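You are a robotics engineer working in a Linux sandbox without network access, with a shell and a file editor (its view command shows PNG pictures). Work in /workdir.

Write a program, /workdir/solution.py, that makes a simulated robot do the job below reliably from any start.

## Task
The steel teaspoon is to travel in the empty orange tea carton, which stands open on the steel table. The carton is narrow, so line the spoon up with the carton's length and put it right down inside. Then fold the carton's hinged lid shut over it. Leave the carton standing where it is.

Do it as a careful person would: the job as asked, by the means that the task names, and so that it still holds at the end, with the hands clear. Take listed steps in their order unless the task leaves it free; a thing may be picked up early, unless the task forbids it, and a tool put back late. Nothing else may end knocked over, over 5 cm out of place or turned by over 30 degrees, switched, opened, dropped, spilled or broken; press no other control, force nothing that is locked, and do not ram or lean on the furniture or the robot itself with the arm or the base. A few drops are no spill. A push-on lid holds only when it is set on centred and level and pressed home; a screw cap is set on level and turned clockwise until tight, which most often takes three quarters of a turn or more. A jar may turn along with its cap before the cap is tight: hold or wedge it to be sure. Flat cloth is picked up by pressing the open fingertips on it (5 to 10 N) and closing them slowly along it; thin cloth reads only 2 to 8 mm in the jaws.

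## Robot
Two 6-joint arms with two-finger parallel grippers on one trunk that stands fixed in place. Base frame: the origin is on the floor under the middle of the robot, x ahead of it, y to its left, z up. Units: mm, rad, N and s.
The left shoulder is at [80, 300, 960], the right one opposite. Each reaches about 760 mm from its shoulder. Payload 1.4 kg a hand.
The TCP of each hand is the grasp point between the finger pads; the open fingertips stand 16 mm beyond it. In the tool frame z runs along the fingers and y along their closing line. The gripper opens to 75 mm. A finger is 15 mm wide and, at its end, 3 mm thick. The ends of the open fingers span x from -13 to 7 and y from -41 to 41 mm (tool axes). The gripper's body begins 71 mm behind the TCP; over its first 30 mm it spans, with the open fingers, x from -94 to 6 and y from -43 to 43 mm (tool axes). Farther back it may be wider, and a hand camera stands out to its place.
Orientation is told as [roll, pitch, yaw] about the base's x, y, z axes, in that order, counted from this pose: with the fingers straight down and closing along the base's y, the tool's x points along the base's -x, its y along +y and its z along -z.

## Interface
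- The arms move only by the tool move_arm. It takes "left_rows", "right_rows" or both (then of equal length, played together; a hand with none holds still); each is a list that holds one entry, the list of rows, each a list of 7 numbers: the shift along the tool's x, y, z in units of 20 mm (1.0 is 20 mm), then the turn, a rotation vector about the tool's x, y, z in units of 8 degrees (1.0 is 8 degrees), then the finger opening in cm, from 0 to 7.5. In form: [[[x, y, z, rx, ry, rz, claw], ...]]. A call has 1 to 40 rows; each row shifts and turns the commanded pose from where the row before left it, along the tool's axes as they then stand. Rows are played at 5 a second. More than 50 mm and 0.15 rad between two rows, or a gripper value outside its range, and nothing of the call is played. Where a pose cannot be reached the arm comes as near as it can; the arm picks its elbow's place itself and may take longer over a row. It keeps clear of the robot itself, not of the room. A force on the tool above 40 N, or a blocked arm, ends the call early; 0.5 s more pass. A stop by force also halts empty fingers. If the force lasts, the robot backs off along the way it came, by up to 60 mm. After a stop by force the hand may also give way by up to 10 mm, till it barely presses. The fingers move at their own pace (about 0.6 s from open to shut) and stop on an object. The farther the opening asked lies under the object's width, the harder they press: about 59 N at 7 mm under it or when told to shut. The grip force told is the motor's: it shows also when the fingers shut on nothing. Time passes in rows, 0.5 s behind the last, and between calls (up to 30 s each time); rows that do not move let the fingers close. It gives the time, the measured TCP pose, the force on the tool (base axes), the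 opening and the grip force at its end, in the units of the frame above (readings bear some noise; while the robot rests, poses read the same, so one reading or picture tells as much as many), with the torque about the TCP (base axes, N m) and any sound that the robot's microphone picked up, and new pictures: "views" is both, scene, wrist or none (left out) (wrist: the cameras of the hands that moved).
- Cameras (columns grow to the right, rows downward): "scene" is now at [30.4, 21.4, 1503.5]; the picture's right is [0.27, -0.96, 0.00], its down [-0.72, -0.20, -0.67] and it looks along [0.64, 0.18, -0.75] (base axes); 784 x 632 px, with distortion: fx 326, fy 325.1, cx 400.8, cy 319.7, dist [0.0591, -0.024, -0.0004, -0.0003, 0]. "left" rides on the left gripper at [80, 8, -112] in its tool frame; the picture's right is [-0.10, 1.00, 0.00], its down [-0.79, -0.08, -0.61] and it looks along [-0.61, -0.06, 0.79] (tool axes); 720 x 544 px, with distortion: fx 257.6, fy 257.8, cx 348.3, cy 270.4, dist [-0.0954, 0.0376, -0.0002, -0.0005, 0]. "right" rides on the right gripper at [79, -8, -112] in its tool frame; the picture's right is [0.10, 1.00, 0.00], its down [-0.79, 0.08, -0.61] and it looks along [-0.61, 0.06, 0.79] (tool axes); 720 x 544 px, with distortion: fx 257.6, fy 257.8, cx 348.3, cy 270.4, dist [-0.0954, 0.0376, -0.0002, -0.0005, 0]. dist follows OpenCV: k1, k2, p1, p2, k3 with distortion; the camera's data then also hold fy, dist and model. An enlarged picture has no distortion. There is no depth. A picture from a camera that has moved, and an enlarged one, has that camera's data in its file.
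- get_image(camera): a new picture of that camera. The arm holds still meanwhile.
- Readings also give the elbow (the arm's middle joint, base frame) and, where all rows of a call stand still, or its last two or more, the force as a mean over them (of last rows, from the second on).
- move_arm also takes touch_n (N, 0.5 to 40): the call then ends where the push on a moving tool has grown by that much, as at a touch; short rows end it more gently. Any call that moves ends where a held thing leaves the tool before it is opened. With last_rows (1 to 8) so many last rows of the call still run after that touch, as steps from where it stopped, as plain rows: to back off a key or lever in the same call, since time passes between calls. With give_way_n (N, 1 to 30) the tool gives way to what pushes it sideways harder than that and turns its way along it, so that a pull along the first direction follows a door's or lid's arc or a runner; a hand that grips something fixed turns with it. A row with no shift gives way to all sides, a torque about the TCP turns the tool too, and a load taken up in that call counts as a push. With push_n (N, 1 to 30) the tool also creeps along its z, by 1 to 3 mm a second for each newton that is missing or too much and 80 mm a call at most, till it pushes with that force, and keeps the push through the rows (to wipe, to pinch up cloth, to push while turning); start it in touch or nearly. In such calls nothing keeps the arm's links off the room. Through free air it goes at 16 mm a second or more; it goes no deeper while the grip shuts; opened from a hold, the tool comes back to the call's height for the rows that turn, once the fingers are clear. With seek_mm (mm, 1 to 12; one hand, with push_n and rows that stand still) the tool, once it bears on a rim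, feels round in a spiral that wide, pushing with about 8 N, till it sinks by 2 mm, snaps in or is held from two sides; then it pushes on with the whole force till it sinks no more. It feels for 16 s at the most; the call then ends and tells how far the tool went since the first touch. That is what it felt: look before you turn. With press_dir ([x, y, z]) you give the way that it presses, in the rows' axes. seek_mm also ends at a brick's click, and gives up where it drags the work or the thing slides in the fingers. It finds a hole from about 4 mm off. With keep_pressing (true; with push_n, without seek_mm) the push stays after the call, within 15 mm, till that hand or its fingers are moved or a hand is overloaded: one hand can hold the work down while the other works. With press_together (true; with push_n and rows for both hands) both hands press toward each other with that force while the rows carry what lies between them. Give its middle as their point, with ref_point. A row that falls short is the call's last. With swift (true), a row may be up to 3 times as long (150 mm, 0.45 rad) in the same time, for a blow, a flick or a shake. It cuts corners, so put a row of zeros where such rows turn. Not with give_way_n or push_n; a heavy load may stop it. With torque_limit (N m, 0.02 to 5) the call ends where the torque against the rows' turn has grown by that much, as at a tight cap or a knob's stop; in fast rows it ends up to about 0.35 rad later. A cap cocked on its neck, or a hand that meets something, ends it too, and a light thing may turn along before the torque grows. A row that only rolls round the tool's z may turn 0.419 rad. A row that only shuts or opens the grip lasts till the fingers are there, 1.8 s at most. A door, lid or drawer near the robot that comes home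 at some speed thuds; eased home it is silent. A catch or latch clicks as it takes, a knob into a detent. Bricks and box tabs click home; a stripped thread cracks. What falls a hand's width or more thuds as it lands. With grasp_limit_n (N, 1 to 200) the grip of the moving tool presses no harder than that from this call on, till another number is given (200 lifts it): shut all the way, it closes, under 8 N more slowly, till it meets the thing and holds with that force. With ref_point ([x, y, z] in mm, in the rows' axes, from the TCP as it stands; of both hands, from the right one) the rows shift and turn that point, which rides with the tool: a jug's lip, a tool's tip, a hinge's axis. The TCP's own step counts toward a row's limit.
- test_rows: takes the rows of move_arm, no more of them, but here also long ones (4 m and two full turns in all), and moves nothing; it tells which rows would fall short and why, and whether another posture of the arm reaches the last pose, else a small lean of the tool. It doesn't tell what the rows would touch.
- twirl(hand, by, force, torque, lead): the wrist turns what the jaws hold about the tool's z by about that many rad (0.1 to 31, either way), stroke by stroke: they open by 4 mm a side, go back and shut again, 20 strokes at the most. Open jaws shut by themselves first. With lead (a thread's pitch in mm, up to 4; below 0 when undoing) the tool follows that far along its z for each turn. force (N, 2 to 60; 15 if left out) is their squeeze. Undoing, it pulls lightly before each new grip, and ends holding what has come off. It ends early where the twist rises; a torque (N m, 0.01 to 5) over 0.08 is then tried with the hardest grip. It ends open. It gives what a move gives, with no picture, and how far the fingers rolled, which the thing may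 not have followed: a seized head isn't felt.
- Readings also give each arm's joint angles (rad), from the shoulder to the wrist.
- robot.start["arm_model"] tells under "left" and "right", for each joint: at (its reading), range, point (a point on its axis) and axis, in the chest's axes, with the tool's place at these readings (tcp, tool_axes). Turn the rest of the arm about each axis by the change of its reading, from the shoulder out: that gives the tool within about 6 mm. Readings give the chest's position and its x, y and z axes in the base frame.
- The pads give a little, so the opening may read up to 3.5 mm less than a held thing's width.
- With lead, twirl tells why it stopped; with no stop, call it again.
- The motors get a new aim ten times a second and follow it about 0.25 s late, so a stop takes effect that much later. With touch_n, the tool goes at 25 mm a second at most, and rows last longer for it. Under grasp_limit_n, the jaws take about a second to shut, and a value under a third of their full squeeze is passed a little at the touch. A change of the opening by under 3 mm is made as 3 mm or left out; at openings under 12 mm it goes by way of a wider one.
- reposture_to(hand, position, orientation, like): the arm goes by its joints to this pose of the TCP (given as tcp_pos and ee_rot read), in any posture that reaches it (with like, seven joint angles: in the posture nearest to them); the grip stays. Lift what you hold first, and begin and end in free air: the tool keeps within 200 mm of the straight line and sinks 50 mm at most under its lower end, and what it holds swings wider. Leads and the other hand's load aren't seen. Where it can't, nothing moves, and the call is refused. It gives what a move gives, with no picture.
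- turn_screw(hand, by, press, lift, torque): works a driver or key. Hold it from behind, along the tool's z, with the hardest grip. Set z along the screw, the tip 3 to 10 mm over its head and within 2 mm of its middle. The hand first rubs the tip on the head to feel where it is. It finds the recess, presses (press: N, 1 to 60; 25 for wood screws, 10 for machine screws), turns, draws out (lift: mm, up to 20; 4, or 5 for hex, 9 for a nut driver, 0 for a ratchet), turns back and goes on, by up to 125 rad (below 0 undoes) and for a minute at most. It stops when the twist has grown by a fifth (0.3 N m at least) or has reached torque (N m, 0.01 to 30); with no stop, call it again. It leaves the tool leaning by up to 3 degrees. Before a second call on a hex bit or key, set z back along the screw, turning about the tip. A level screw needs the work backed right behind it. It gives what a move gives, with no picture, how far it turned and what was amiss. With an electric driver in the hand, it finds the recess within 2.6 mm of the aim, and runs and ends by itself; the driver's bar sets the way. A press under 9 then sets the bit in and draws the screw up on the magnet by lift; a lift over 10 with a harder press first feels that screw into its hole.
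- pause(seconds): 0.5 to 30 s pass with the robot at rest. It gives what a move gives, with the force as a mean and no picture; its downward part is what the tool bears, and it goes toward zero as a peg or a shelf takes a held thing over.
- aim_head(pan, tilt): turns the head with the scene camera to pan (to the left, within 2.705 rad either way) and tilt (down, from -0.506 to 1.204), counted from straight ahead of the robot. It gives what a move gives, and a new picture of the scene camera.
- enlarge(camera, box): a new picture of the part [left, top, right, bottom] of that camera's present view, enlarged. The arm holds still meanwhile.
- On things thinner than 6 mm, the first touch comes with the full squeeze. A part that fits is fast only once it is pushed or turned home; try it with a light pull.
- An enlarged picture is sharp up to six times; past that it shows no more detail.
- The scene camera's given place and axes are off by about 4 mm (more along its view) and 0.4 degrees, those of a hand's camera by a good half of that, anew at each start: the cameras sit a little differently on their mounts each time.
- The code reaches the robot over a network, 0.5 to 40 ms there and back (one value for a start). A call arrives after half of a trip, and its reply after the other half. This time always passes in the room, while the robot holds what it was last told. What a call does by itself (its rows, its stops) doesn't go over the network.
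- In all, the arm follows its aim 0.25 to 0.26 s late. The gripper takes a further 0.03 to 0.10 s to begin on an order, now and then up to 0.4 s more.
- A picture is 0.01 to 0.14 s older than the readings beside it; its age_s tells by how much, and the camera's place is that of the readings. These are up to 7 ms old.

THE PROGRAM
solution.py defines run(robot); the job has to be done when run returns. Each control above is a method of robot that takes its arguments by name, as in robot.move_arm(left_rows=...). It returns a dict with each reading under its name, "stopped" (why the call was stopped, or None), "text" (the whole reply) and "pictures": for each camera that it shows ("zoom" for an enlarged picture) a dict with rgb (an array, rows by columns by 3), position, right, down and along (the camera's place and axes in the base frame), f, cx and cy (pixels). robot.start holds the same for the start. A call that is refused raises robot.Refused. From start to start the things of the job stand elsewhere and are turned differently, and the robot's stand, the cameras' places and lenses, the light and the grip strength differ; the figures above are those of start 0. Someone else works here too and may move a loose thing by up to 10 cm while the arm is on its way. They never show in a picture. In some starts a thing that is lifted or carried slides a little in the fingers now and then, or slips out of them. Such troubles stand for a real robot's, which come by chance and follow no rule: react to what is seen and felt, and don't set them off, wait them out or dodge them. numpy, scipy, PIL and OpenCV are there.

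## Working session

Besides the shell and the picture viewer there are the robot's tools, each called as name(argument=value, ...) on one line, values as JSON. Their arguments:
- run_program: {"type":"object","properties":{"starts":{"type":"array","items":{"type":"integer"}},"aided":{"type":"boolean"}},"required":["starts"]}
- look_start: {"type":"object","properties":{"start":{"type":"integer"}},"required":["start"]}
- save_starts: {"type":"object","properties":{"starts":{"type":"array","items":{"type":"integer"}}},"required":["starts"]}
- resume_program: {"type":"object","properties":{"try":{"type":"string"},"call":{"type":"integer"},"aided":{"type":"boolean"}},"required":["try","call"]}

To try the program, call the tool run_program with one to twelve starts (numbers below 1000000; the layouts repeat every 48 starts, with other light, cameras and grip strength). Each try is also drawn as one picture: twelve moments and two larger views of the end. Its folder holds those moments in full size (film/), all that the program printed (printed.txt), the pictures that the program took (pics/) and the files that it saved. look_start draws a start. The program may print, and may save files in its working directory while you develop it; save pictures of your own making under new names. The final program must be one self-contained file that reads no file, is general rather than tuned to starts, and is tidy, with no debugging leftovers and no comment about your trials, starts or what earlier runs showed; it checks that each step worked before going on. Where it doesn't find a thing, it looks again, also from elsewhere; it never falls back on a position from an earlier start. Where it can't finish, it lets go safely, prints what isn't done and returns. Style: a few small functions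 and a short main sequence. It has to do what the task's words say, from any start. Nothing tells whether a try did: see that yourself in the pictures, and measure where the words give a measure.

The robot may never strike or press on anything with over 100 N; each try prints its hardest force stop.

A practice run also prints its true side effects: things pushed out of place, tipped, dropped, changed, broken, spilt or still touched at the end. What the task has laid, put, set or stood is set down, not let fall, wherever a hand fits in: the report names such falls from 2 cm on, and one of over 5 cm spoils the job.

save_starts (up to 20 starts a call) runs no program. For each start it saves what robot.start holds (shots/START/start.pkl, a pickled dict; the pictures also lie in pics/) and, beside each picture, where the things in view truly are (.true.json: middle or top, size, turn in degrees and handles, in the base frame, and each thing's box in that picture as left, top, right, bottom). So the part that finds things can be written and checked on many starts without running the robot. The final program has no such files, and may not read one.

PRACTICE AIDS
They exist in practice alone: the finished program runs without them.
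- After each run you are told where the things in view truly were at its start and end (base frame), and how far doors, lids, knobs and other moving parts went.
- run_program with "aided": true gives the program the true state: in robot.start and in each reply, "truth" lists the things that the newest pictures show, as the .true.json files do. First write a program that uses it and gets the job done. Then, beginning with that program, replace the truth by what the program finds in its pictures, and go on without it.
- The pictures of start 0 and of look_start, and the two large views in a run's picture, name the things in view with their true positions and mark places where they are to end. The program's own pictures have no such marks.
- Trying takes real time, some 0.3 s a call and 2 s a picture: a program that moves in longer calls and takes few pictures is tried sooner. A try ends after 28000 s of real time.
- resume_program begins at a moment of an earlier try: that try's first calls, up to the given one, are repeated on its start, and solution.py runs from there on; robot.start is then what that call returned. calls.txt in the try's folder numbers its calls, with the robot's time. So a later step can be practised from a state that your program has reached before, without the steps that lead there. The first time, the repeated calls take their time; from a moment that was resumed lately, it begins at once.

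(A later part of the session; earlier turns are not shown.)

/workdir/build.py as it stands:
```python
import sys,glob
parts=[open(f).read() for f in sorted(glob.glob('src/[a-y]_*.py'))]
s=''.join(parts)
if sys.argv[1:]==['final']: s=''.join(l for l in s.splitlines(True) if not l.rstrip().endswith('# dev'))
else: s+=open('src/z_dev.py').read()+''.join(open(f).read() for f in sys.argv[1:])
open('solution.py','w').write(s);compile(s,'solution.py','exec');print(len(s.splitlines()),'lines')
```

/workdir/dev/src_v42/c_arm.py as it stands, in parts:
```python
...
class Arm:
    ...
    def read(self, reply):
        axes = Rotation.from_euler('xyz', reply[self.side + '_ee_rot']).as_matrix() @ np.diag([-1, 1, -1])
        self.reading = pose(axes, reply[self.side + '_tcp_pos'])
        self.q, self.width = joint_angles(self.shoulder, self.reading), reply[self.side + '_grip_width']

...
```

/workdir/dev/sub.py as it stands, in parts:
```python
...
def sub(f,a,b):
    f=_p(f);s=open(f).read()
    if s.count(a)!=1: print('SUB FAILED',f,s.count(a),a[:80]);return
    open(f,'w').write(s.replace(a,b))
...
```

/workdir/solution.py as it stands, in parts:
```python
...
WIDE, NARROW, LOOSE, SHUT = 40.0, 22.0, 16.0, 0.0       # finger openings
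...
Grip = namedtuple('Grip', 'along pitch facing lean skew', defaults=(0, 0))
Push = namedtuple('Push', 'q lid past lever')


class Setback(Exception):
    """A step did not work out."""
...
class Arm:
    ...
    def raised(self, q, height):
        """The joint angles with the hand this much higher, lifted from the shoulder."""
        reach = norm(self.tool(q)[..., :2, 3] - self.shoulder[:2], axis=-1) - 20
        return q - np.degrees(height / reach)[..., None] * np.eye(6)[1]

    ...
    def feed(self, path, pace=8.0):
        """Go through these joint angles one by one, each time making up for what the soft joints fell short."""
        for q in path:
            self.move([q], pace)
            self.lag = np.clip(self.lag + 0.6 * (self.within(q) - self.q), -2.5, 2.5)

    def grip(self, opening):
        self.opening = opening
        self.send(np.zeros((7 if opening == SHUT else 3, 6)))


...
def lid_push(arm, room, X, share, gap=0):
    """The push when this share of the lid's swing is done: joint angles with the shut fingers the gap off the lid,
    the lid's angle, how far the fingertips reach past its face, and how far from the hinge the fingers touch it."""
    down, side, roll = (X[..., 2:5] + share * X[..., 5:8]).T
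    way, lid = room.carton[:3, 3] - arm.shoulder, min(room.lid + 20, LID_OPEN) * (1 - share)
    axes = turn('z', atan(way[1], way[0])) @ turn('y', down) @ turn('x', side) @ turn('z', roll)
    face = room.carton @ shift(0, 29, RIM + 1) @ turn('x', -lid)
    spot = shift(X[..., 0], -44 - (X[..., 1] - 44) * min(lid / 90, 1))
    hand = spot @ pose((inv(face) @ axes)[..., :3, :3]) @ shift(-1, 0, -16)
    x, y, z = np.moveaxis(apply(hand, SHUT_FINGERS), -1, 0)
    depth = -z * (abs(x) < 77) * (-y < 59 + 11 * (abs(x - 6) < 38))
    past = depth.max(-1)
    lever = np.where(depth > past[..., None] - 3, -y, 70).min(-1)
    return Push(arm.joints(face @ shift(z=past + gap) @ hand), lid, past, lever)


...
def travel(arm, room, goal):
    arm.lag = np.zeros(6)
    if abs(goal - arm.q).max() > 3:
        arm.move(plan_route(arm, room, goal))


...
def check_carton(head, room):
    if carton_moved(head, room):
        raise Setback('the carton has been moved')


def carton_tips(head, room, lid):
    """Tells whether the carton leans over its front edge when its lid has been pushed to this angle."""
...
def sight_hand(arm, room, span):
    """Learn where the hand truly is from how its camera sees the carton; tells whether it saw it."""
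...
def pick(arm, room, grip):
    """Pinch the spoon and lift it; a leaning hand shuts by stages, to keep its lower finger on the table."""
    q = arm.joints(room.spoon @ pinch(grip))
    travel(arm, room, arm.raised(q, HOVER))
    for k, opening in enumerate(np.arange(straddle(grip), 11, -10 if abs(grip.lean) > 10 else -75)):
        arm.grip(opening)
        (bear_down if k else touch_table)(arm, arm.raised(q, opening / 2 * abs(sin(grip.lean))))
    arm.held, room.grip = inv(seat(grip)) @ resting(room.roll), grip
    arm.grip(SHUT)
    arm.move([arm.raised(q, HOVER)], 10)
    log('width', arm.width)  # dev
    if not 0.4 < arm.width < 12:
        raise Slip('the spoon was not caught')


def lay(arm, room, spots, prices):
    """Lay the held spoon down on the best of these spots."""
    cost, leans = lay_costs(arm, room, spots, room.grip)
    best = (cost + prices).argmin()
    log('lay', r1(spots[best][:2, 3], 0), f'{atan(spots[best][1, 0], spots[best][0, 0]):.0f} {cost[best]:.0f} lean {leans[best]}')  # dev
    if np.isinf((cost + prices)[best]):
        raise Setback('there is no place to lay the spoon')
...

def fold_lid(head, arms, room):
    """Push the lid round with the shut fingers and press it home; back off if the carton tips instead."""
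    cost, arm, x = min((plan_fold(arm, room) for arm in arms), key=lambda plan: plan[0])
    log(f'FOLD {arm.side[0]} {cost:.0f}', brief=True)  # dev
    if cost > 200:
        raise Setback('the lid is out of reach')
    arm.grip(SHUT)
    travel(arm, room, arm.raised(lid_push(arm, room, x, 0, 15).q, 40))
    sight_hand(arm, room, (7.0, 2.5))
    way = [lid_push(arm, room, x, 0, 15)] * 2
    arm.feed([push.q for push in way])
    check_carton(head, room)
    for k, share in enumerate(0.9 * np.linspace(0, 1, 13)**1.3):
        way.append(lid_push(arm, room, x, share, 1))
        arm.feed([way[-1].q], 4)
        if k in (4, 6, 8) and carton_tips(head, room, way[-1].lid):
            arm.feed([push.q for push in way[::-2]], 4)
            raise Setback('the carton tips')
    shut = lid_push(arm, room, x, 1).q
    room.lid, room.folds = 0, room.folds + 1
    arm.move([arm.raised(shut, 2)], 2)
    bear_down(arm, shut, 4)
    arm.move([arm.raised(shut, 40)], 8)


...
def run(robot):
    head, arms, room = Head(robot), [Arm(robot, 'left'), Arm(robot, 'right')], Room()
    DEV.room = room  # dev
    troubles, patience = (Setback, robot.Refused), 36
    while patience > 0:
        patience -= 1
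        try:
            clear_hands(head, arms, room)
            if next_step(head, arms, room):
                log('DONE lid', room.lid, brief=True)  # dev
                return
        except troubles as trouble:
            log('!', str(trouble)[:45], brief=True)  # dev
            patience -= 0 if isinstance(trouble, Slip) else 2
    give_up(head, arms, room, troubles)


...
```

```bash
cd /workdir; cp -r src dev/src_v44; cat > /tmp/ed.py <<'EOF'
exec(open('dev/sub.py').read())
print(open('dev/sub.py').read())
EOF
python /tmp/ed.py; cat src/z_dev.py | head -80; python -m pyflakes --version; python -m pycodestyle --version; python -m flake8 --version
```

```text
import re
def _p(f): return '/workdir/'+f if f.endswith('.py') else '/workdir/src/'+f+'.py'
def sub(f,a,b):
    f=_p(f);s=open(f).read()
    if s.count(a)!=1: print('SUB FAILED',f,s.count(a),a[:80]);return
    open(f,'w').write(s.replace(a,b))
def redef(f,name,new):
    f=_p(f);s=open(f).read()
    m=re.search(r'^def '+name+r'\(.*?\n(?=\n*\S|\Z)(?!\n* )',s,re.S|re.M)
    if not m: print('REDEF FAILED',f,name);return
    open(f,'w').write(s[:m.start()]+new.strip('\n')+'\n'+s[m.end():])



import json,pickle,time,traceback
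from types import SimpleNamespace
DEV=SimpleNamespace(truth={},n=0,calls=0,t0=time.process_time(),f=None,robot=None,brief=[])
def log(*a,brief=False):
    t=' '.join(str(v) for v in a)
    DEV.f.write(f'[{DEV.calls}] {t}\n');DEV.f.flush()
    if brief: DEV.brief.append(t)
def r1(v,n=1): return np.round(np.asarray(v,float),n).tolist()
def true_pose(name):
    t=DEV.truth.get(name)
    if t is None: return None
    return on_table(*t['centre'][:2],t['yaw'])
def rel(room_carton,T):
    S,C=true_pose('teaspoon'),true_pose('tea box')
    if S is None or C is None: return ''
    t=DEV.truth['teaspoon']
    est=C@inv(room_carton)@T
    c=(est@[0,0,7,1])[:3]
    return f"err {r1(c-t['centre'])} yaw {(atan(est[1,0],est[0,0])-t['yaw']+180)%360-180:.1f} tilt est {np.degrees(np.arccos(est[2,2])):.0f} true {t.get('tilt')}"
def overlay(pic,P,name,extra=None):
    DEV.n+=1;im=np.ascontiguousarray(pic['rgb'][...,::-1])
    pickle.dump(({k:v for k,v in pic.items() if k!='rgb'},cv2.imencode('.png',im)[1],extra,dict(DEV.truth)),open(f'd{DEV.n:02d}_{name}.pkl','wb'))
    for u,v in project(pic,P):
        if abs(u)<3000 and abs(v)<3000: cv2.circle(im,(int(u*8),int(v*8)),8,(0,255,0),-1,cv2.LINE_AA,3)
    cv2.imwrite(f'o{DEV.n:02d}_{name}.jpg',im);return f'o{DEV.n:02d}'
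def note_move(arm,rows,r):
    d=step(arm.aim,arm.reading);want=links(arm.shoulder,joint_angles(arm.shoulder,arm.aim)-arm.lag)[2]
    odd=[l for l in r['text'].split('\n') if not l.startswith(('left_','right_','time_s','chest','head pan','truth')) and l.strip() and 'played' not in l][:3]
    log('   mv',arm.side[0],len(rows),r1(arm.tool()[:3,3],0),'miss',r1(arm.reading[:3,3]-want[:3,3]),f'{norm(step(want,arm.reading)[3:]):.1f}','F',r1(r[arm.side+'_contact_force'],0),'w',arm.width,r['stopped'] or '',[o[:150] for o in odd if 'heard' in o or 'reach' in o or 'short' in o] or '')
    if r['stopped']: log('STOP',r['stopped'],brief='left the tool' not in r['stopped'])
def note_carton(pic,T,q,lid):
    C=true_pose('tea box');log('carton',overlay(pic,apply(T,carton_look(pic,T,lid)[0]),'carton',dict(T=T,lid=lid)),f'q{q:.2f}','lid',lid,r1(T[:3,3]),'' if C is None else r1(step(C,T)))
def note_lid(pic,room): log('LID',room.lid,overlay(pic,apply(room.carton,carton_look(pic,room.carton,room.lid)[0]),'lid',dict(T=room.carton,lid=room.lid)),brief=True)
def note_sight(arm,room,pic,seen,q,q0):
    log('sight',arm.side,overlay(pic,apply(seen,carton_look(pic,seen,room.lid)[0]),'sight',dict(T=seen,lid=room.lid,prior=room.carton)),f'q{q0:.2f} {q:.2f}','tool off',r1(step(arm.tool(),room.carton@inv(seen)@arm.tool())),'carton',r1(step(room.carton,seen)))
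def note_spoon(pic,room,T,q,qs):
    log('spoon','wrist' if 'tool' in pic else 'head',overlay(pic,apply(T,SPOON_OUTLINE[0]),'spoon',dict(T=T,carton=room.carton)),f'q{q:.2f}',r1(qs,2),r1(T[:2,3]),rel(room.carton,T))
def note_hold(arm,pic,T,q,pivot):
    log('hold',overlay(pic,apply(T,SPOON_OUTLINE[0]),'hold',dict(T=T,held=arm.held,carton=DEV.room.carton)),f'q{q:.2f}','w',arm.width,r1(step(arm.tool()@arm.held@pivot,T@pivot)),'nominal',rel(DEV.room.carton,arm.tool()@arm.held),'| fit',rel(DEV.room.carton,T))
def gdesc(g): return f"f{g.facing} s{g.along:.0f} p{g.pitch} l{g.lean:.0f} k{g.skew}"
def note_pick(room,least,arm,grip,put,direct,n):
    DEV.n+=1;im=room.picture['rgb'][...,::-1].copy()
    for u,v in project(room.picture,GRID[::5,::5][room.bare[::5,::5]>25]): cv2.circle(im,(int(u),int(v)),0,(255,0,0),-1)
    cv2.imwrite(f'o{DEV.n:02d}_bare.jpg',im)
    log(f"(dir {direct:.0f} best {min(g[2] for g in room.grips):.0f} n{n})",r1(room.spoon[:2,3],0),f'yaw {atan(room.spoon[1,0],room.spoon[0,0]):.0f} roll {room.roll:.0f}')
    log(f"{'PICK' if put is None else 'STAGE'} {least:.0f} {arm.side[0]} {gdesc(grip)}",brief=True)
def note_dip(arm,room,x,c,end,way,wc,bottom): log(f'DIP {c:.0f}/{wc:.0f}',brief=True);log(end,r1(x,0),'clear',r1(clearance(arm,bottom+way*np.linspace(0,1,7)[:,None],room,LOOSE,arm.held),0))
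def note_fold(arm,x,c): log(f'fold {arm.side[0]} {c:.0f}',r1(x,0))
def note_tilt(pic,room,lid,tilts,fits):
    a=tilts[np.argmin(fits)];T=room.carton@shift(y=-29)@turn('x',a)@shift(y=29)
    if DEV.aided: Head(DEV.robot).look()
    t=DEV.truth.get('tea box',{}).get('tilt'),DEV.truth.get('tea box lid',{}).get('now')
    log('tilt',overlay(pic,apply(T,carton_look(pic,T,min(lid+2.7*a,105))[0]),'tilt',dict(T=room.carton,lid=lid)),f'lid {lid:.0f}',t,r1(fits,2))
    log(f'T{t[0]}:{min(fits[:3])-min(fits[4:]):.2f}',brief=True)
def note_in(arm,room):
    if not DEV.aided: return
    pic=arm.look();Head(arm.robot).look();S,C=true_pose('teaspoon'),true_pose('tea box');t=DEV.truth.get('teaspoon')
    if arm.held is not None: log('in',overlay(pic,apply(arm.tool()@arm.held,SPOON_OUTLINE[0]),'in'),rel(room.carton,arm.tool()@arm.held))
    log('in',r1(apply(inv(C),np.array([t['centre']]))[0],0),t.get('tilt'),brief=arm.held is None)
class Spy:
    def __init__(s,robot): s.robot=robot;s.start=robot.start;s.take(robot.start)
    def take(s,r):
        for t in r.get('truth') or []: DEV.truth[t['name']]=t
    def __getattr__(s,k):
        f=getattr(s.robot,k)
        if k=='Refused': return f
        def g(**kw):
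            DEV.calls+=1;r=f(**kw);s.take(r);return r
        return g
real_run=run
def run(robot):
    DEV.robot=Spy(robot);DEV.f=open('log.txt','w');DEV.aided='truth' in robot.start
    try: real_run(Spy(robot))
    except Exception as e:
        log(traceback.format_exc());log('CRASH',repr(e),brief=True)
    log(f'cpu {time.process_time()-DEV.t0:.0f} calls {DEV.calls}',brief=True)
    print(' | '.join(DEV.brief)[-600:])
python3.13: No module named pyflakes
python3.13: No module named pycodestyle
python3.13: No module named flake8
```

```bash
cd /workdir; cat > /tmp/ed.py <<'EOF'
exec(open('dev/sub.py').read())
sub('a_geo',"Push = namedtuple('Push', 'q lid past lever')\n",
"# A push on the lid: joint angles, the lid's angle, how far the fingertips pass its face, how far from the hinge it acts.\nPush = namedtuple('Push', 'q lid past lever')\n")
sub('d_plan','''    """The push when this share of the lid's swing is done: joint angles with the shut fingers the gap off the lid,
    the lid's angle, how far the fingertips reach past its face, and how far from the hinge the fingers touch it."""
''','''    """The push when this share of the lid's swing is done, with the shut fingers the gap off the lid."""
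''')
sub('e_task','''    arm.grip(SHUT)
    travel(arm, room, arm.raised(lid_push(arm, room, x, 0, 15).q, 40))
    sight_hand(arm, room, (7.0, 2.5))
    way = [lid_push(arm, room, x, 0, 15)] * 2
    arm.feed([push.q for push in way])
    check_carton(head, room)
    for k, share in enumerate(0.9 * np.linspace(0, 1, 13)**1.3):
        way.append(lid_push(arm, room, x, share, 1))
        arm.feed([way[-1].q], 4)
        if k in (4, 6, 8) and carton_tips(head, room, way[-1].lid):
            arm.feed([push.q for push in way[::-2]], 4)
            raise Setback('the carton tips')
    shut''','''    arm.grip(SHUT)
    travel(arm, room, arm.raised(lid_push(arm, room, x, 0, 15).q, 40))
    sight_hand(arm, room, (7.0, 2.5))
    swing_lid(head, arm, room, x)
    shut''')
sub('e_task','''def fold_lid(head, arms, room):
    """Push the lid round with the shut fingers and press it home; back off if the carton tips instead."""
''','''def swing_lid(head, arm, room, x):
    """Go behind the lid and push it most of the way round; back off if the carton tips instead."""
    way = [lid_push(arm, room, x, 0, 15).q] * 2
    arm.feed(way)
    check_carton(head, room)
    for k, share in enumerate(0.9 * np.linspace(0, 1, 13)**1.3):
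        push = lid_push(arm, room, x, share, 1)
        way.append(push.q)
        arm.feed([push.q], 4)
        if k in (4, 6, 8) and carton_tips(head, room, push.lid):
            arm.feed(way[::-2], 4)
            raise Setback('the carton tips')


def fold_lid(head, arms, room):
    """Push the lid round with the shut fingers and press it home."""
''')
sub('e_task',"troubles, patience = (Setback, robot.Refused), 36","troubles, patience = (Setback, robot.Refused, ValueError, cv2.error), 36")
EOF
python /tmp/ed.py; python build.py final; awk 'length>120{print FILENAME": "FNR": "length}' solution.py; grep -nE '\b(log|note_[a-z]+|gdesc|r1|DEV)\b' solution.py | grep -v 'np\.log'
cat > /tmp/chk.py <<'EOF'
import ast,builtins,collections,symtable
s=open('/workdir/solution.py').read();t=ast.parse(s)
top={}
for n in t.body:
    if isinstance(n,(ast.FunctionDef,ast.ClassDef)): top[n.name]=n
    elif isinstance(n,ast.Assign):
        for x in ast.walk(n):
            if isinstance(x,ast.Name) and isinstance(x.ctx,ast.Store): top[x.id]=n
    elif isinstance(n,(ast.Import,ast.ImportFrom)):
        for a in n.names: top[a.asname or a.name]=n
use=collections.Counter(x.id for x in ast.walk(t) if isinstance(x,ast.Name) and isinstance(x.ctx,ast.Load))
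print('unused top',[k for k in top if not use[k]])
def walk(tab):
    for sy in tab.get_symbols():
        if tab.get_type()!='module' and sy.is_global() and sy.get_name() not in top and not hasattr(builtins,sy.get_name()): print('undefined',tab.get_name(),sy.get_name())
    for c in tab.get_children(): walk(c)
walk(symtable.symtable(s,'s','exec'))
for f in ast.walk(t):
    if isinstance(f,ast.FunctionDef):
        st={x.id for x in ast.walk(f) if isinstance(x,ast.Name) and isinstance(x.ctx,ast.Store)}|{a.arg for a in f.args.args}
        ld={x.id for x in ast.walk(f) if isinstance(x,ast.Name) and isinstance(x.ctx,ast.Load)}
        if st-ld-{'_','self'}: print('unused local',f.name,st-ld-{'_','self'})
attrs=collections.Counter(x.attr for x in ast.walk(t) if isinstance(x,ast.Attribute) and isinstance(x.ctx,ast.Load))
print('unused attr',{x.attr for x in ast.walk(t) if isinstance(x,ast.Attribute) and isinstance(x.ctx,ast.Store) and not attrs[x.attr]})
print('unused meth',[m.name for c in t.body if isinstance(c,ast.ClassDef) for m in c.body if isinstance(m,ast.FunctionDef) and not attrs[m.name]])
print(sorted([(f.end_lineno-f.lineno+1,f.name) for f in t.body if isinstance(f,ast.FunctionDef)])[-6:])
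EOF
python /tmp/chk.py
```

```text
1315 lines
solution.py: 29: 121
unused top ['run']
unused attr set()
unused meth ['__init__', '__init__', '__init__']
[(20, 'lower_into_carton'), (20, 'snap'), (21, 'clearance'), (22, 'plan_pick'), (28, 'fit_spoon'), (28, 'plan_route')]
```

```bash
cd /workdir; cat > /tmp/ed.py <<'EOF'
exec(open('dev/sub.py').read())
sub('a_geo',"# A push on the lid: joint angles, the lid's angle, how far the fingertips pass its face, how far from the hinge it acts.",
"# A push on the lid: joint angles, the lid's angle, how far the fingertips pass its face, its distance from the hinge.")
EOF
python /tmp/ed.py; python build.py final; awk 'length>120{print FILENAME": "FNR": "length}' solution.py; python /tmp/chk.py; python -c "
print([ (n,n%48) for n in range(1008,1020)])"
```

```text
1315 lines
unused top ['run']
unused attr set()
unused meth ['__init__', '__init__', '__init__']
[(20, 'lower_into_carton'), (20, 'snap'), (21, 'clearance'), (22, 'plan_pick'), (28, 'fit_spoon'), (28, 'plan_route')]
[(1008, 0), (1009, 1), (1010, 2), (1011, 3), (1012, 4), (1013, 5), (1014, 6), (1015, 7), (1016, 8), (1017, 9), (1018, 10), (1019, 11)]
```

run_program(starts=[1008,1009,1010,1011,1012,1013,1014,1015,1016,1017,1018,1019])

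```text
start 1008: the program ran to its end; ended at 244 s after 158 calls; force stops 0; side effects: none; picture: runs/045_start1008/film.png
truly, at the start (base frame, mm): teaspoon middle [466.0, -77.0, 911.0], turned 22.0 degrees; tea box middle [619.0, 1.0, 954.0], turned 84.0 degrees; tea box lid middle [582.0, 6.0, 1036.0], turned to 105.0 degrees (shut 0.0, open 105.0); can opener head middle [245.0, 443.0, 917.0], slid to -0.0 (shut 0.0, open 100.0); can opener crank middle [153.0, 443.0, 1017.0], turned to 0.0 degrees (shut 0.0, open 360.0); red jar lid middle [548.0, 366.0, 907.0], turned -90.0 degrees
truly, at the end (base frame, mm): tea box middle [619.0, 2.0, 954.0], turned 84.0 degrees; tea box lid middle [622.0, 2.0, 1005.0], turned to -0.0 degrees (shut 0.0, open 105.0); can opener crank middle [153.0, 443.0, 1017.0], turned to 0.0 degrees (shut 0.0, open 360.0); can opener head middle [245.0, 443.0, 917.0], slid to -0.0 (shut 0.0, open 100.0); red jar lid middle [548.0, 366.0, 907.0], turned -90.0 degrees
truly, parts that move: tea box lid turns from 0 (shut) to 105 (open) degrees: 105 at the start, -0 to 105 on the way, -0 at the end; can opener head slides from 0 (shut) to 100 (open) mm: -0 at the start, -0 to -0 on the way, -0 at the end; can opener crank turns from 0 (shut) to 360 (open) degrees: 0 at the start, 0 to 0 on the way, 0 at the end; silver drive wheel turns from 0 (shut) to 360 (open) degrees: 0 at the start, 0 to 0 on the way, 0 at the end; silver roller arm slides from 0 (shut) to 3 (open) mm: -0 at the start, -0 to -0 on the way, -0 at the end; silver roller turns from 0 (shut) to 360 (open) degrees: 0 at the start, 0 to 0 on the way, 0 at the end

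start 1009: the program ran to its end; ended at 204 s after 129 calls; force stops 0; side effects: none; picture: runs/045_start1009/film.png
truly, at the start (base frame, mm): teaspoon middle [442.0, -10.0, 911.0], turned -159.0 degrees; tea box middle [668.0, 157.0, 954.0], turned 45.0 degrees; tea box lid middle [642.0, 184.0, 1036.0], turned to 105.0 degrees (shut 0.0, open 105.0); red jar lid middle [596.0, 450.0, 907.0], turned -90.0 degrees; can opener head middle [245.0, 693.0, 917.0], slid to -0.0 (shut 0.0, open 100.0)
truly, at the end (base frame, mm): tea box middle [670.0, 159.0, 954.0], turned 45.0 degrees; tea box lid middle [673.0, 158.0, 1005.0], turned to -0.0 degrees (shut 0.0, open 105.0); red jar lid middle [596.0, 450.0, 907.0], turned -90.0 degrees
truly, parts that move: tea box lid turns from 0 (shut) to 105 (open) degrees: 105 at the start, -0 to 105 on the way, -0 at the end; can opener head slides from 0 (shut) to 100 (open) mm: -0 at the start, -0 to -0 on the way, -0 at the end

start 1010: the program ran to its end; ended at 206 s after 138 calls; force stops 0; side effects: none; picture: runs/045_start1010/film.png
truly, at the start (base frame, mm): teaspoon middle [508.0, -265.0, 911.0], turned 79.0 degrees; tea box middle [545.0, -66.0, 954.0], turned -167.0 degrees; tea box lid middle [553.0, -102.0, 1036.0], turned to 105.0 degrees (shut 0.0, open 105.0); red jar lid middle [598.0, 217.0, 907.0], turned -90.0 degrees; can opener head middle [295.0, 643.0, 917.0], slid to -0.0 (shut 0.0, open 100.0)
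truly, at the end (base frame, mm): teaspoon middle [502.0, -41.0, 915.0], turned -151.0 degrees; tea box middle [500.0, -43.0, 954.0], turned -162.0 degrees; tea box lid middle [498.0, -40.0, 1005.0], turned to -0.0 degrees (shut 0.0, open 105.0); red jar lid middle [598.0, 217.0, 907.0], turned -90.0 degrees
truly, parts that move: tea box lid turns from 0 (shut) to 105 (open) degrees: 105 at the start, -0 to 105 on the way, -0 at the end; can opener head slides from 0 (shut) to 100 (open) mm: -0 at the start, -0 to -0 on the way, -0 at the end; can opener crank turns from 0 (shut) to 360 (open) degrees: 0 at the start, 0 to 0 on the way, 0 at the end; silver drive wheel turns from 0 (shut) to 360 (open) degrees: 0 at the start, 0 to 0 on the way, 0 at the end

start 1011: the program ran to its end; ended at 365 s after 223 calls; force stops 0; side effects: none; picture: runs/045_start1011/film.png
truly, at the start (base frame, mm): teaspoon middle [672.0, -182.0, 911.0], turned 128.0 degrees; tea box middle [631.0, 95.0, 954.0], turned 42.0 degrees; tea box lid middle [606.0, 123.0, 1036.0], turned to 105.0 degrees (shut 0.0, open 105.0); can opener head middle [295.0, 643.0, 917.0], slid to -0.0 (shut 0.0, open 100.0); red jar lid middle [727.0, 400.0, 907.0], turned -90.0 degrees
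truly, at the end (base frame, mm): tea box middle [679.0, 162.0, 954.0], turned 47.0 degrees; tea box lid middle [681.0, 160.0, 1005.0], turned to -0.0 degrees (shut 0.0, open 105.0); can opener crank middle [203.0, 643.0, 1017.0], turned to 0.0 degrees (shut 0.0, open 360.0); can opener head middle [295.0, 643.0, 917.0], slid to -0.0 (shut 0.0, open 100.0)
truly, parts that move: tea box lid turns from 0 (shut) to 105 (open) degrees: 105 at the start, -0 to 105 on the way, -0 at the end; can opener head slides from 0 (shut) to 100 (open) mm: -0 at the start, -0 to -0 on the way, -0 at the end; can opener crank turns from 0 (shut) to 360 (open) degrees: 0 at the start, 0 to 0 on the way, 0 at the end

start 1012: the program ran to its end; ended at 246 s after 159 calls; force stops 0; side effects: none; picture: runs/045_start1012/film.png
truly, at the start (base frame, mm): teaspoon middle [456.0, 93.0, 911.0], turned 12.0 degrees; tea box middle [625.0, 86.0, 954.0], turned 136.0 degrees; tea box lid middle [599.0, 60.0, 1036.0], turned to 105.0 degrees (shut 0.0, open 105.0); red jar lid middle [548.0, 525.0, 907.0], turned -90.0 degrees; can opener head middle [245.0, 693.0, 917.0], slid to -0.0 (shut 0.0, open 100.0)
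truly, at the end (base frame, mm): tea box middle [629.0, 83.0, 954.0], turned 136.0 degrees; tea box lid middle [630.0, 85.0, 1005.0], turned to -0.0 degrees (shut 0.0, open 105.0); red jar lid middle [548.0, 525.0, 907.0], turned -90.0 degrees
truly, parts that move: tea box lid turns from 0 (shut) to 105 (open) degrees: 105 at the start, -0 to 105 on the way, -0 at the end; can opener head slides from 0 (shut) to 100 (open) mm: -0 at the start, -0 to -0 on the way, -0 at the end

start 1013: the program ran to its end; ended at 257 s after 162 calls; force stops 0; side effects: none; picture: runs/045_start1013/film.png
truly, at the start (base frame, mm): teaspoon middle [575.0, -11.0, 911.0], turned -110.0 degrees; tea box middle [534.0, 211.0, 954.0], turned -128.0 degrees; tea box lid middle [563.0, 188.0, 1036.0], turned to 105.0 degrees (shut 0.0, open 105.0); can opener head middle [345.0, 643.0, 917.0], slid to -0.0 (shut 0.0, open 100.0); can opener crank middle [253.0, 643.0, 1017.0], turned to 0.0 degrees (shut 0.0, open 360.0); red jar lid middle [648.0, 466.0, 907.0], turned -90.0 degrees
truly, at the end (base frame, mm): teaspoon middle [541.0, 211.0, 915.0], turned -122.0 degrees; tea box middle [536.0, 212.0, 954.0], turned -128.0 degrees; tea box lid middle [533.0, 213.0, 1005.0], turned to -0.0 degrees (shut 0.0, open 105.0); can opener crank middle [253.0, 643.0, 1017.0], turned to 0.0 degrees (shut 0.0, open 360.0); can opener head middle [345.0, 643.0, 917.0], slid to -0.0 (shut 0.0, open 100.0)
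truly, parts that move: tea box lid turns from 0 (shut) to 105 (open) degrees: 105 at the start, -0 to 105 on the way, -0 at the end; can opener head slides from 0 (shut) to 100 (open) mm: -0 at the start, -0 to -0 on the way, -0 at the end; can opener crank turns from 0 (shut) to 360 (open) degrees: 0 at the start, 0 to 0 on the way, 0 at the end; silver drive wheel turns from 0 (shut) to 360 (open) degrees: 0 at the start, 0 to 0 on the way, 0 at the end

start 1014: the program ran to its end; ended at 188 s after 125 calls; force stops 0; side effects: none; picture: runs/045_start1014/film.png
truly, at the start (base frame, mm): teaspoon middle [435.0, -253.0, 911.0], turned 61.0 degrees; tea box middle [510.0, -16.0, 954.0], turned 90.0 degrees; tea box lid middle [473.0, -15.0, 1036.0], turned to 105.0 degrees (shut 0.0, open 105.0); red jar lid middle [598.0, 287.0, 907.0], turned -90.0 degrees; can opener head middle [295.0, 643.0, 917.0], slid to -0.0 (shut 0.0, open 100.0)
truly, at the end (base frame, mm): tea box middle [510.0, -14.0, 954.0], turned 90.0 degrees; tea box lid middle [513.0, -13.0, 1005.0], turned to -0.0 degrees (shut 0.0, open 105.0); red jar lid middle [598.0, 287.0, 907.0], turned -90.0 degrees; can opener crank middle [203.0, 643.0, 1017.0], turned to 0.0 degrees (shut 0.0, open 360.0); silver drive wheel middle [320.0, 643.0, 953.0], turned to 0.0 degrees (shut 0.0, open 360.0); can opener head middle [295.0, 643.0, 917.0], slid to -0.0 (shut 0.0, open 100.0)
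truly, parts that move: tea box lid turns from 0 (shut) to 105 (open) degrees: 105 at the start, -0 to 105 on the way, -0 at the end; can opener head slides from 0 (shut) to 100 (open) mm: -0 at the start, -0 to -0 on the way, -0 at the end; can opener crank turns from 0 (shut) to 360 (open) degrees: 0 at the start, 0 to 0 on the way, 0 at the end; silver drive wheel turns from 0 (shut) to 360 (open) degrees: 0 at the start, 0 to 0 on the way, 0 at the end

start 1015: the program ran to its end; ended at 247 s after 156 calls; force stops 0; side effects: none; picture: runs/045_start1015/film.png
truly, at the start (base frame, mm): teaspoon middle [383.0, -135.0, 911.0], turned 59.0 degrees; tea box middle [436.0, 138.0, 954.0], turned -108.0 degrees; tea box lid middle [471.0, 126.0, 1036.0], turned to 105.0 degrees (shut 0.0, open 105.0); red jar lid middle [363.0, 450.0, 907.0], turned -90.0 degrees; can opener head middle [245.0, 693.0, 917.0], slid to -0.0 (shut 0.0, open 100.0)
truly, at the end (base frame, mm): teaspoon middle [448.0, 138.0, 915.0], turned -112.0 degrees; tea box middle [436.0, 140.0, 954.0], turned -108.0 degrees; tea box lid middle [433.0, 140.0, 1005.0], turned to -0.0 degrees (shut 0.0, open 105.0); red jar lid middle [363.0, 450.0, 907.0], turned -90.0 degrees
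truly, parts that move: tea box lid turns from 0 (shut) to 105 (open) degrees: 105 at the start, -0 to 105 on the way, -0 at the end; can opener head slides from 0 (shut) to 100 (open) mm: -0 at the start, -0 to -0 on the way, -0 at the end

start 1016: the program ran to its end; ended at 335 s after 204 calls; force stops 0; side effects: none; picture: runs/045_start1016/film.png
truly, at the start (base frame, mm): teaspoon middle [680.0, -126.0, 911.0], turned -26.0 degrees; tea box middle [635.0, 134.0, 954.0], turned 49.0 degrees; tea box lid middle [607.0, 159.0, 1036.0], turned to 105.0 degrees (shut 0.0, open 105.0); red jar lid middle [619.0, 450.0, 907.0], turned -90.0 degrees; can opener head middle [495.0, 693.0, 917.0], slid to -0.0 (shut 0.0, open 100.0); can opener crank middle [403.0, 693.0, 1017.0], turned to 0.0 degrees (shut 0.0, open 360.0)
truly, at the end (base frame, mm): tea box middle [636.0, 135.0, 954.0], turned 49.0 degrees; tea box lid middle [638.0, 133.0, 1005.0], turned to -0.0 degrees (shut 0.0, open 105.0); red jar lid middle [619.0, 450.0, 907.0], turned -90.0 degrees; can opener crank middle [403.0, 693.0, 1017.0], turned to 0.0 degrees (shut 0.0, open 360.0)
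truly, parts that move: tea box lid turns from 0 (shut) to 105 (open) degrees: 105 at the start, -0 to 105 on the way, -0 at the end; can opener head slides from 0 (shut) to 100 (open) mm: -0 at the start, -0 to -0 on the way, -0 at the end; can opener crank turns from 0 (shut) to 360 (open) degrees: 0 at the start, 0 to 0 on the way, 0 at the end

start 1017: the program ran to its end; ended at 202 s after 126 calls; force stops 0; side effects: none; picture: runs/045_start1017/film.png
truly, at the start (base frame, mm): teaspoon middle [542.0, -137.0, 911.0], turned 84.0 degrees; tea box middle [593.0, 121.0, 954.0], turned -124.0 degrees; tea box lid middle [624.0, 100.0, 1036.0], turned to 105.0 degrees (shut 0.0, open 105.0); can opener head middle [345.0, 543.0, 917.0], slid to -0.0 (shut 0.0, open 100.0); red jar lid middle [648.0, 391.0, 907.0], turned -90.0 degrees
truly, at the end (base frame, mm): teaspoon middle [594.0, 131.0, 915.0], turned -108.0 degrees; tea box middle [594.0, 126.0, 954.0], turned -124.0 degrees; tea box lid middle [591.0, 127.0, 1005.0], turned to -0.0 degrees (shut 0.0, open 105.0); can opener crank middle [253.0, 543.0, 1017.0], turned to 0.0 degrees (shut 0.0, open 360.0); can opener head middle [345.0, 543.0, 917.0], slid to -0.0 (shut 0.0, open 100.0); red jar lid middle [648.0, 391.0, 907.0], turned -90.0 degrees
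truly, parts that move: tea box lid turns from 0 (shut) to 105 (open) degrees: 105 at the start, -0 to 105 on the way, -0 at the end; can opener head slides from 0 (shut) to 100 (open) mm: -0 at the start, -0 to -0 on the way, -0 at the end; can opener crank turns from 0 (shut) to 360 (open) degrees: 0 at the start, 0 to 0 on the way, 0 at the end; silver drive wheel turns from 0 (shut) to 360 (open) degrees: 0 at the start, 0 to 0 on the way, 0 at the end; silver roller arm slides from 0 (shut) to 3 (open) mm: -0 at the start, -0 to -0 on the way, -0 at the end; silver roller turns from 0 (shut) to 360 (open) degrees: 0 at the start, 0 to 0 on the way, 0 at the end

start 1018: the program ran to its end; ended at 243 s after 163 calls; force stops 0; side effects: none; picture: runs/045_start1018/film.png
truly, at the start (base frame, mm): teaspoon middle [630.0, -180.0, 911.0], turned 34.0 degrees; tea box middle [538.0, 52.0, 954.0], turned 59.0 degrees; tea box lid middle [506.0, 71.0, 1036.0], turned to 105.0 degrees (shut 0.0, open 105.0); can opener head middle [345.0, 543.0, 917.0], slid to -0.0 (shut 0.0, open 100.0); red jar lid middle [563.0, 300.0, 907.0], turned -90.0 degrees
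truly, at the end (base frame, mm): tea box middle [538.0, 53.0, 954.0], turned 60.0 degrees; tea box lid middle [541.0, 52.0, 1005.0], turned to -0.0 degrees (shut 0.0, open 105.0); can opener crank middle [253.0, 543.0, 1017.0], turned to 0.0 degrees (shut 0.0, open 360.0); can opener head middle [345.0, 543.0, 917.0], slid to -0.0 (shut 0.0, open 100.0); red jar lid middle [563.0, 300.0, 907.0], turned -90.0 degrees
truly, parts that move: tea box lid turns from 0 (shut) to 105 (open) degrees: 105 at the start, -0 to 105 on the way, -0 at the end; can opener head slides from 0 (shut) to 100 (open) mm: -0 at the start, -0 to -0 on the way, -0 at the end; can opener crank turns from 0 (shut) to 360 (open) degrees: 0 at the start, 0 to 0 on the way, 0 at the end; silver drive wheel turns from 0 (shut) to 360 (open) degrees: 0 at the start, 0 to 0 on the way, 0 at the end

start 1019: the program ran to its end; ended at 246 s after 160 calls; force stops 0; side effects: none; picture: runs/045_start1019/film.png
truly, at the start (base frame, mm): teaspoon middle [723.0, -144.0, 911.0], turned -13.0 degrees; tea box middle [553.0, 116.0, 954.0], turned 103.0 degrees; tea box lid middle [516.0, 108.0, 1036.0], turned to 105.0 degrees (shut 0.0, open 105.0); can opener head middle [345.0, 443.0, 917.0], slid to -0.0 (shut 0.0, open 100.0); silver drive wheel middle [370.0, 443.0, 953.0], turned to 0.0 degrees (shut 0.0, open 360.0); can opener crank middle [253.0, 443.0, 1017.0], turned to 0.0 degrees (shut 0.0, open 360.0); red jar lid middle [648.0, 317.0, 907.0], turned -90.0 degrees
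truly, at the end (base frame, mm): teaspoon middle [562.0, 122.0, 915.0], turned -81.0 degrees; tea box middle [552.0, 118.0, 954.0], turned 103.0 degrees; tea box lid middle [555.0, 119.0, 1005.0], turned to -0.0 degrees (shut 0.0, open 105.0); can opener crank middle [253.0, 443.0, 1017.0], turned to 0.0 degrees (shut 0.0, open 360.0); can opener head middle [345.0, 443.0, 917.0], slid to -0.0 (shut 0.0, open 100.0); red jar lid middle [648.0, 317.0, 907.0], turned -90.0 degrees
truly, parts that move: tea box lid turns from 0 (shut) to 105 (open) degrees: 105 at the start, -0 to 105 on the way, -0 at the end; can opener head slides from 0 (shut) to 100 (open) mm: -0 at the start, -0 to -0 on the way, -0 at the end; silver drive wheel turns from 0 (shut) to 360 (open) degrees: 0 at the start, 0 to 0 on the way, 0 at the end; can opener crank turns from 0 (shut) to 360 (open) degrees: 0 at the start, 0 to 0 on the way, 0 at the end
```

```bash
cd /workdir; for d in runs/045_*; do echo "$d: $(cat $d/printed.txt | head -3)"; done; ls runs/045_start1008 runs/045_start1008/film; ls runs/045_start1008/pics | tail -20; tail -5 runs/045_start1008/calls.txt
```

```text
runs/045_start1008: 
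runs/045_start1009: 
runs/045_start1010: 
runs/045_start1011: 
runs/045_start1012: 
runs/045_start1013: 
runs/045_start1014: 
runs/045_start1015: 
runs/045_start1016: 
runs/045_start1017: 
runs/045_start1018: 
runs/045_start1019: 
runs/045_start1008:
calls.txt
film
film.png
pics
printed.txt
solution.py

runs/045_start1008/film:
00_0s.png
01_19s.png
02_43s.png
03_53s.png
04_79s.png
05_95s.png
06_112s.png
07_136s.png
08_167s.png
09_187s.png
10_226s.png
11_244s.png
142_right.json
142_right.png
143_zoom.json
143_zoom.png
150_left.json
150_left.png
151_zoom.json
151_zoom.png
154_scene.json
154_scene.png
160_zoom.json
160_zoom.png
163_zoom.json
163_zoom.png
167_zoom.json
167_zoom.png
182_scene.json
182_scene.png
183_zoom.json
183_zoom.png
154 237.9 s move_arm
155 240.1 s move_arm
156 244.2 s move_arm
157 244.2 s get_image
158 244.3 s enlarge
```

View /workdir/runs/045_start1011/film.png

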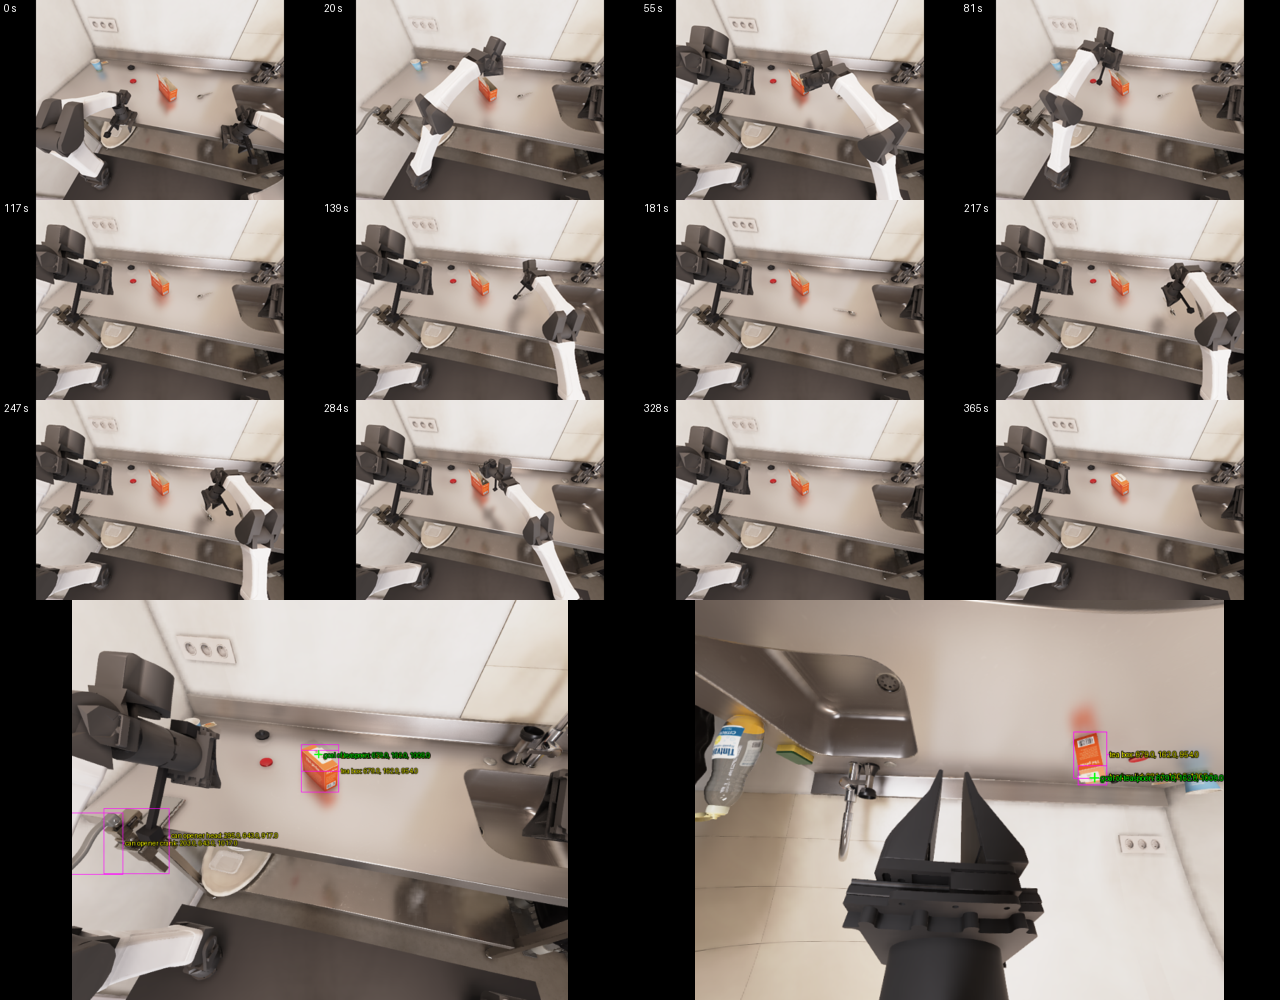

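```bash
cd /workdir; cat > dev/inside.py <<'EOF'
import sys,glob,os,cv2,numpy as np
tiles=[]
for d in sorted(glob.glob(f'runs/{sys.argv[1]}_start*')):
    P=sorted(glob.glob(d+'/pics/*.png'),key=lambda p:int(os.path.basename(p).split('_')[0]))
    idx=[i for i,p in enumerate(P[:-1]) if p.endswith(('left.png','right.png')) and P[i+1].endswith('zoom.png')]
    for p in (P[idx[-2]+1],P[-1]):
        im=cv2.imread(p);s=300/max(im.shape[:2]);im=cv2.resize(im,None,fx=s,fy=s,interpolation=cv2.INTER_AREA)
        t=np.zeros((300,300,3),np.uint8);t[:im.shape[0],:im.shape[1]]=im[:300,:300]
        cv2.putText(t,d.split('start')[1],(4,18),0,0.6,(0,255,0),2);tiles.append(t)
while len(tiles)%6: tiles.append(tiles[0]*0)
cv2.imwrite('view/inside_'+sys.argv[1]+'.png',np.vstack([np.hstack(tiles[k:k+6]) for k in range(0,len(tiles),6)]))
EOF
python dev/inside.py 045
```

```text
(no output)
```

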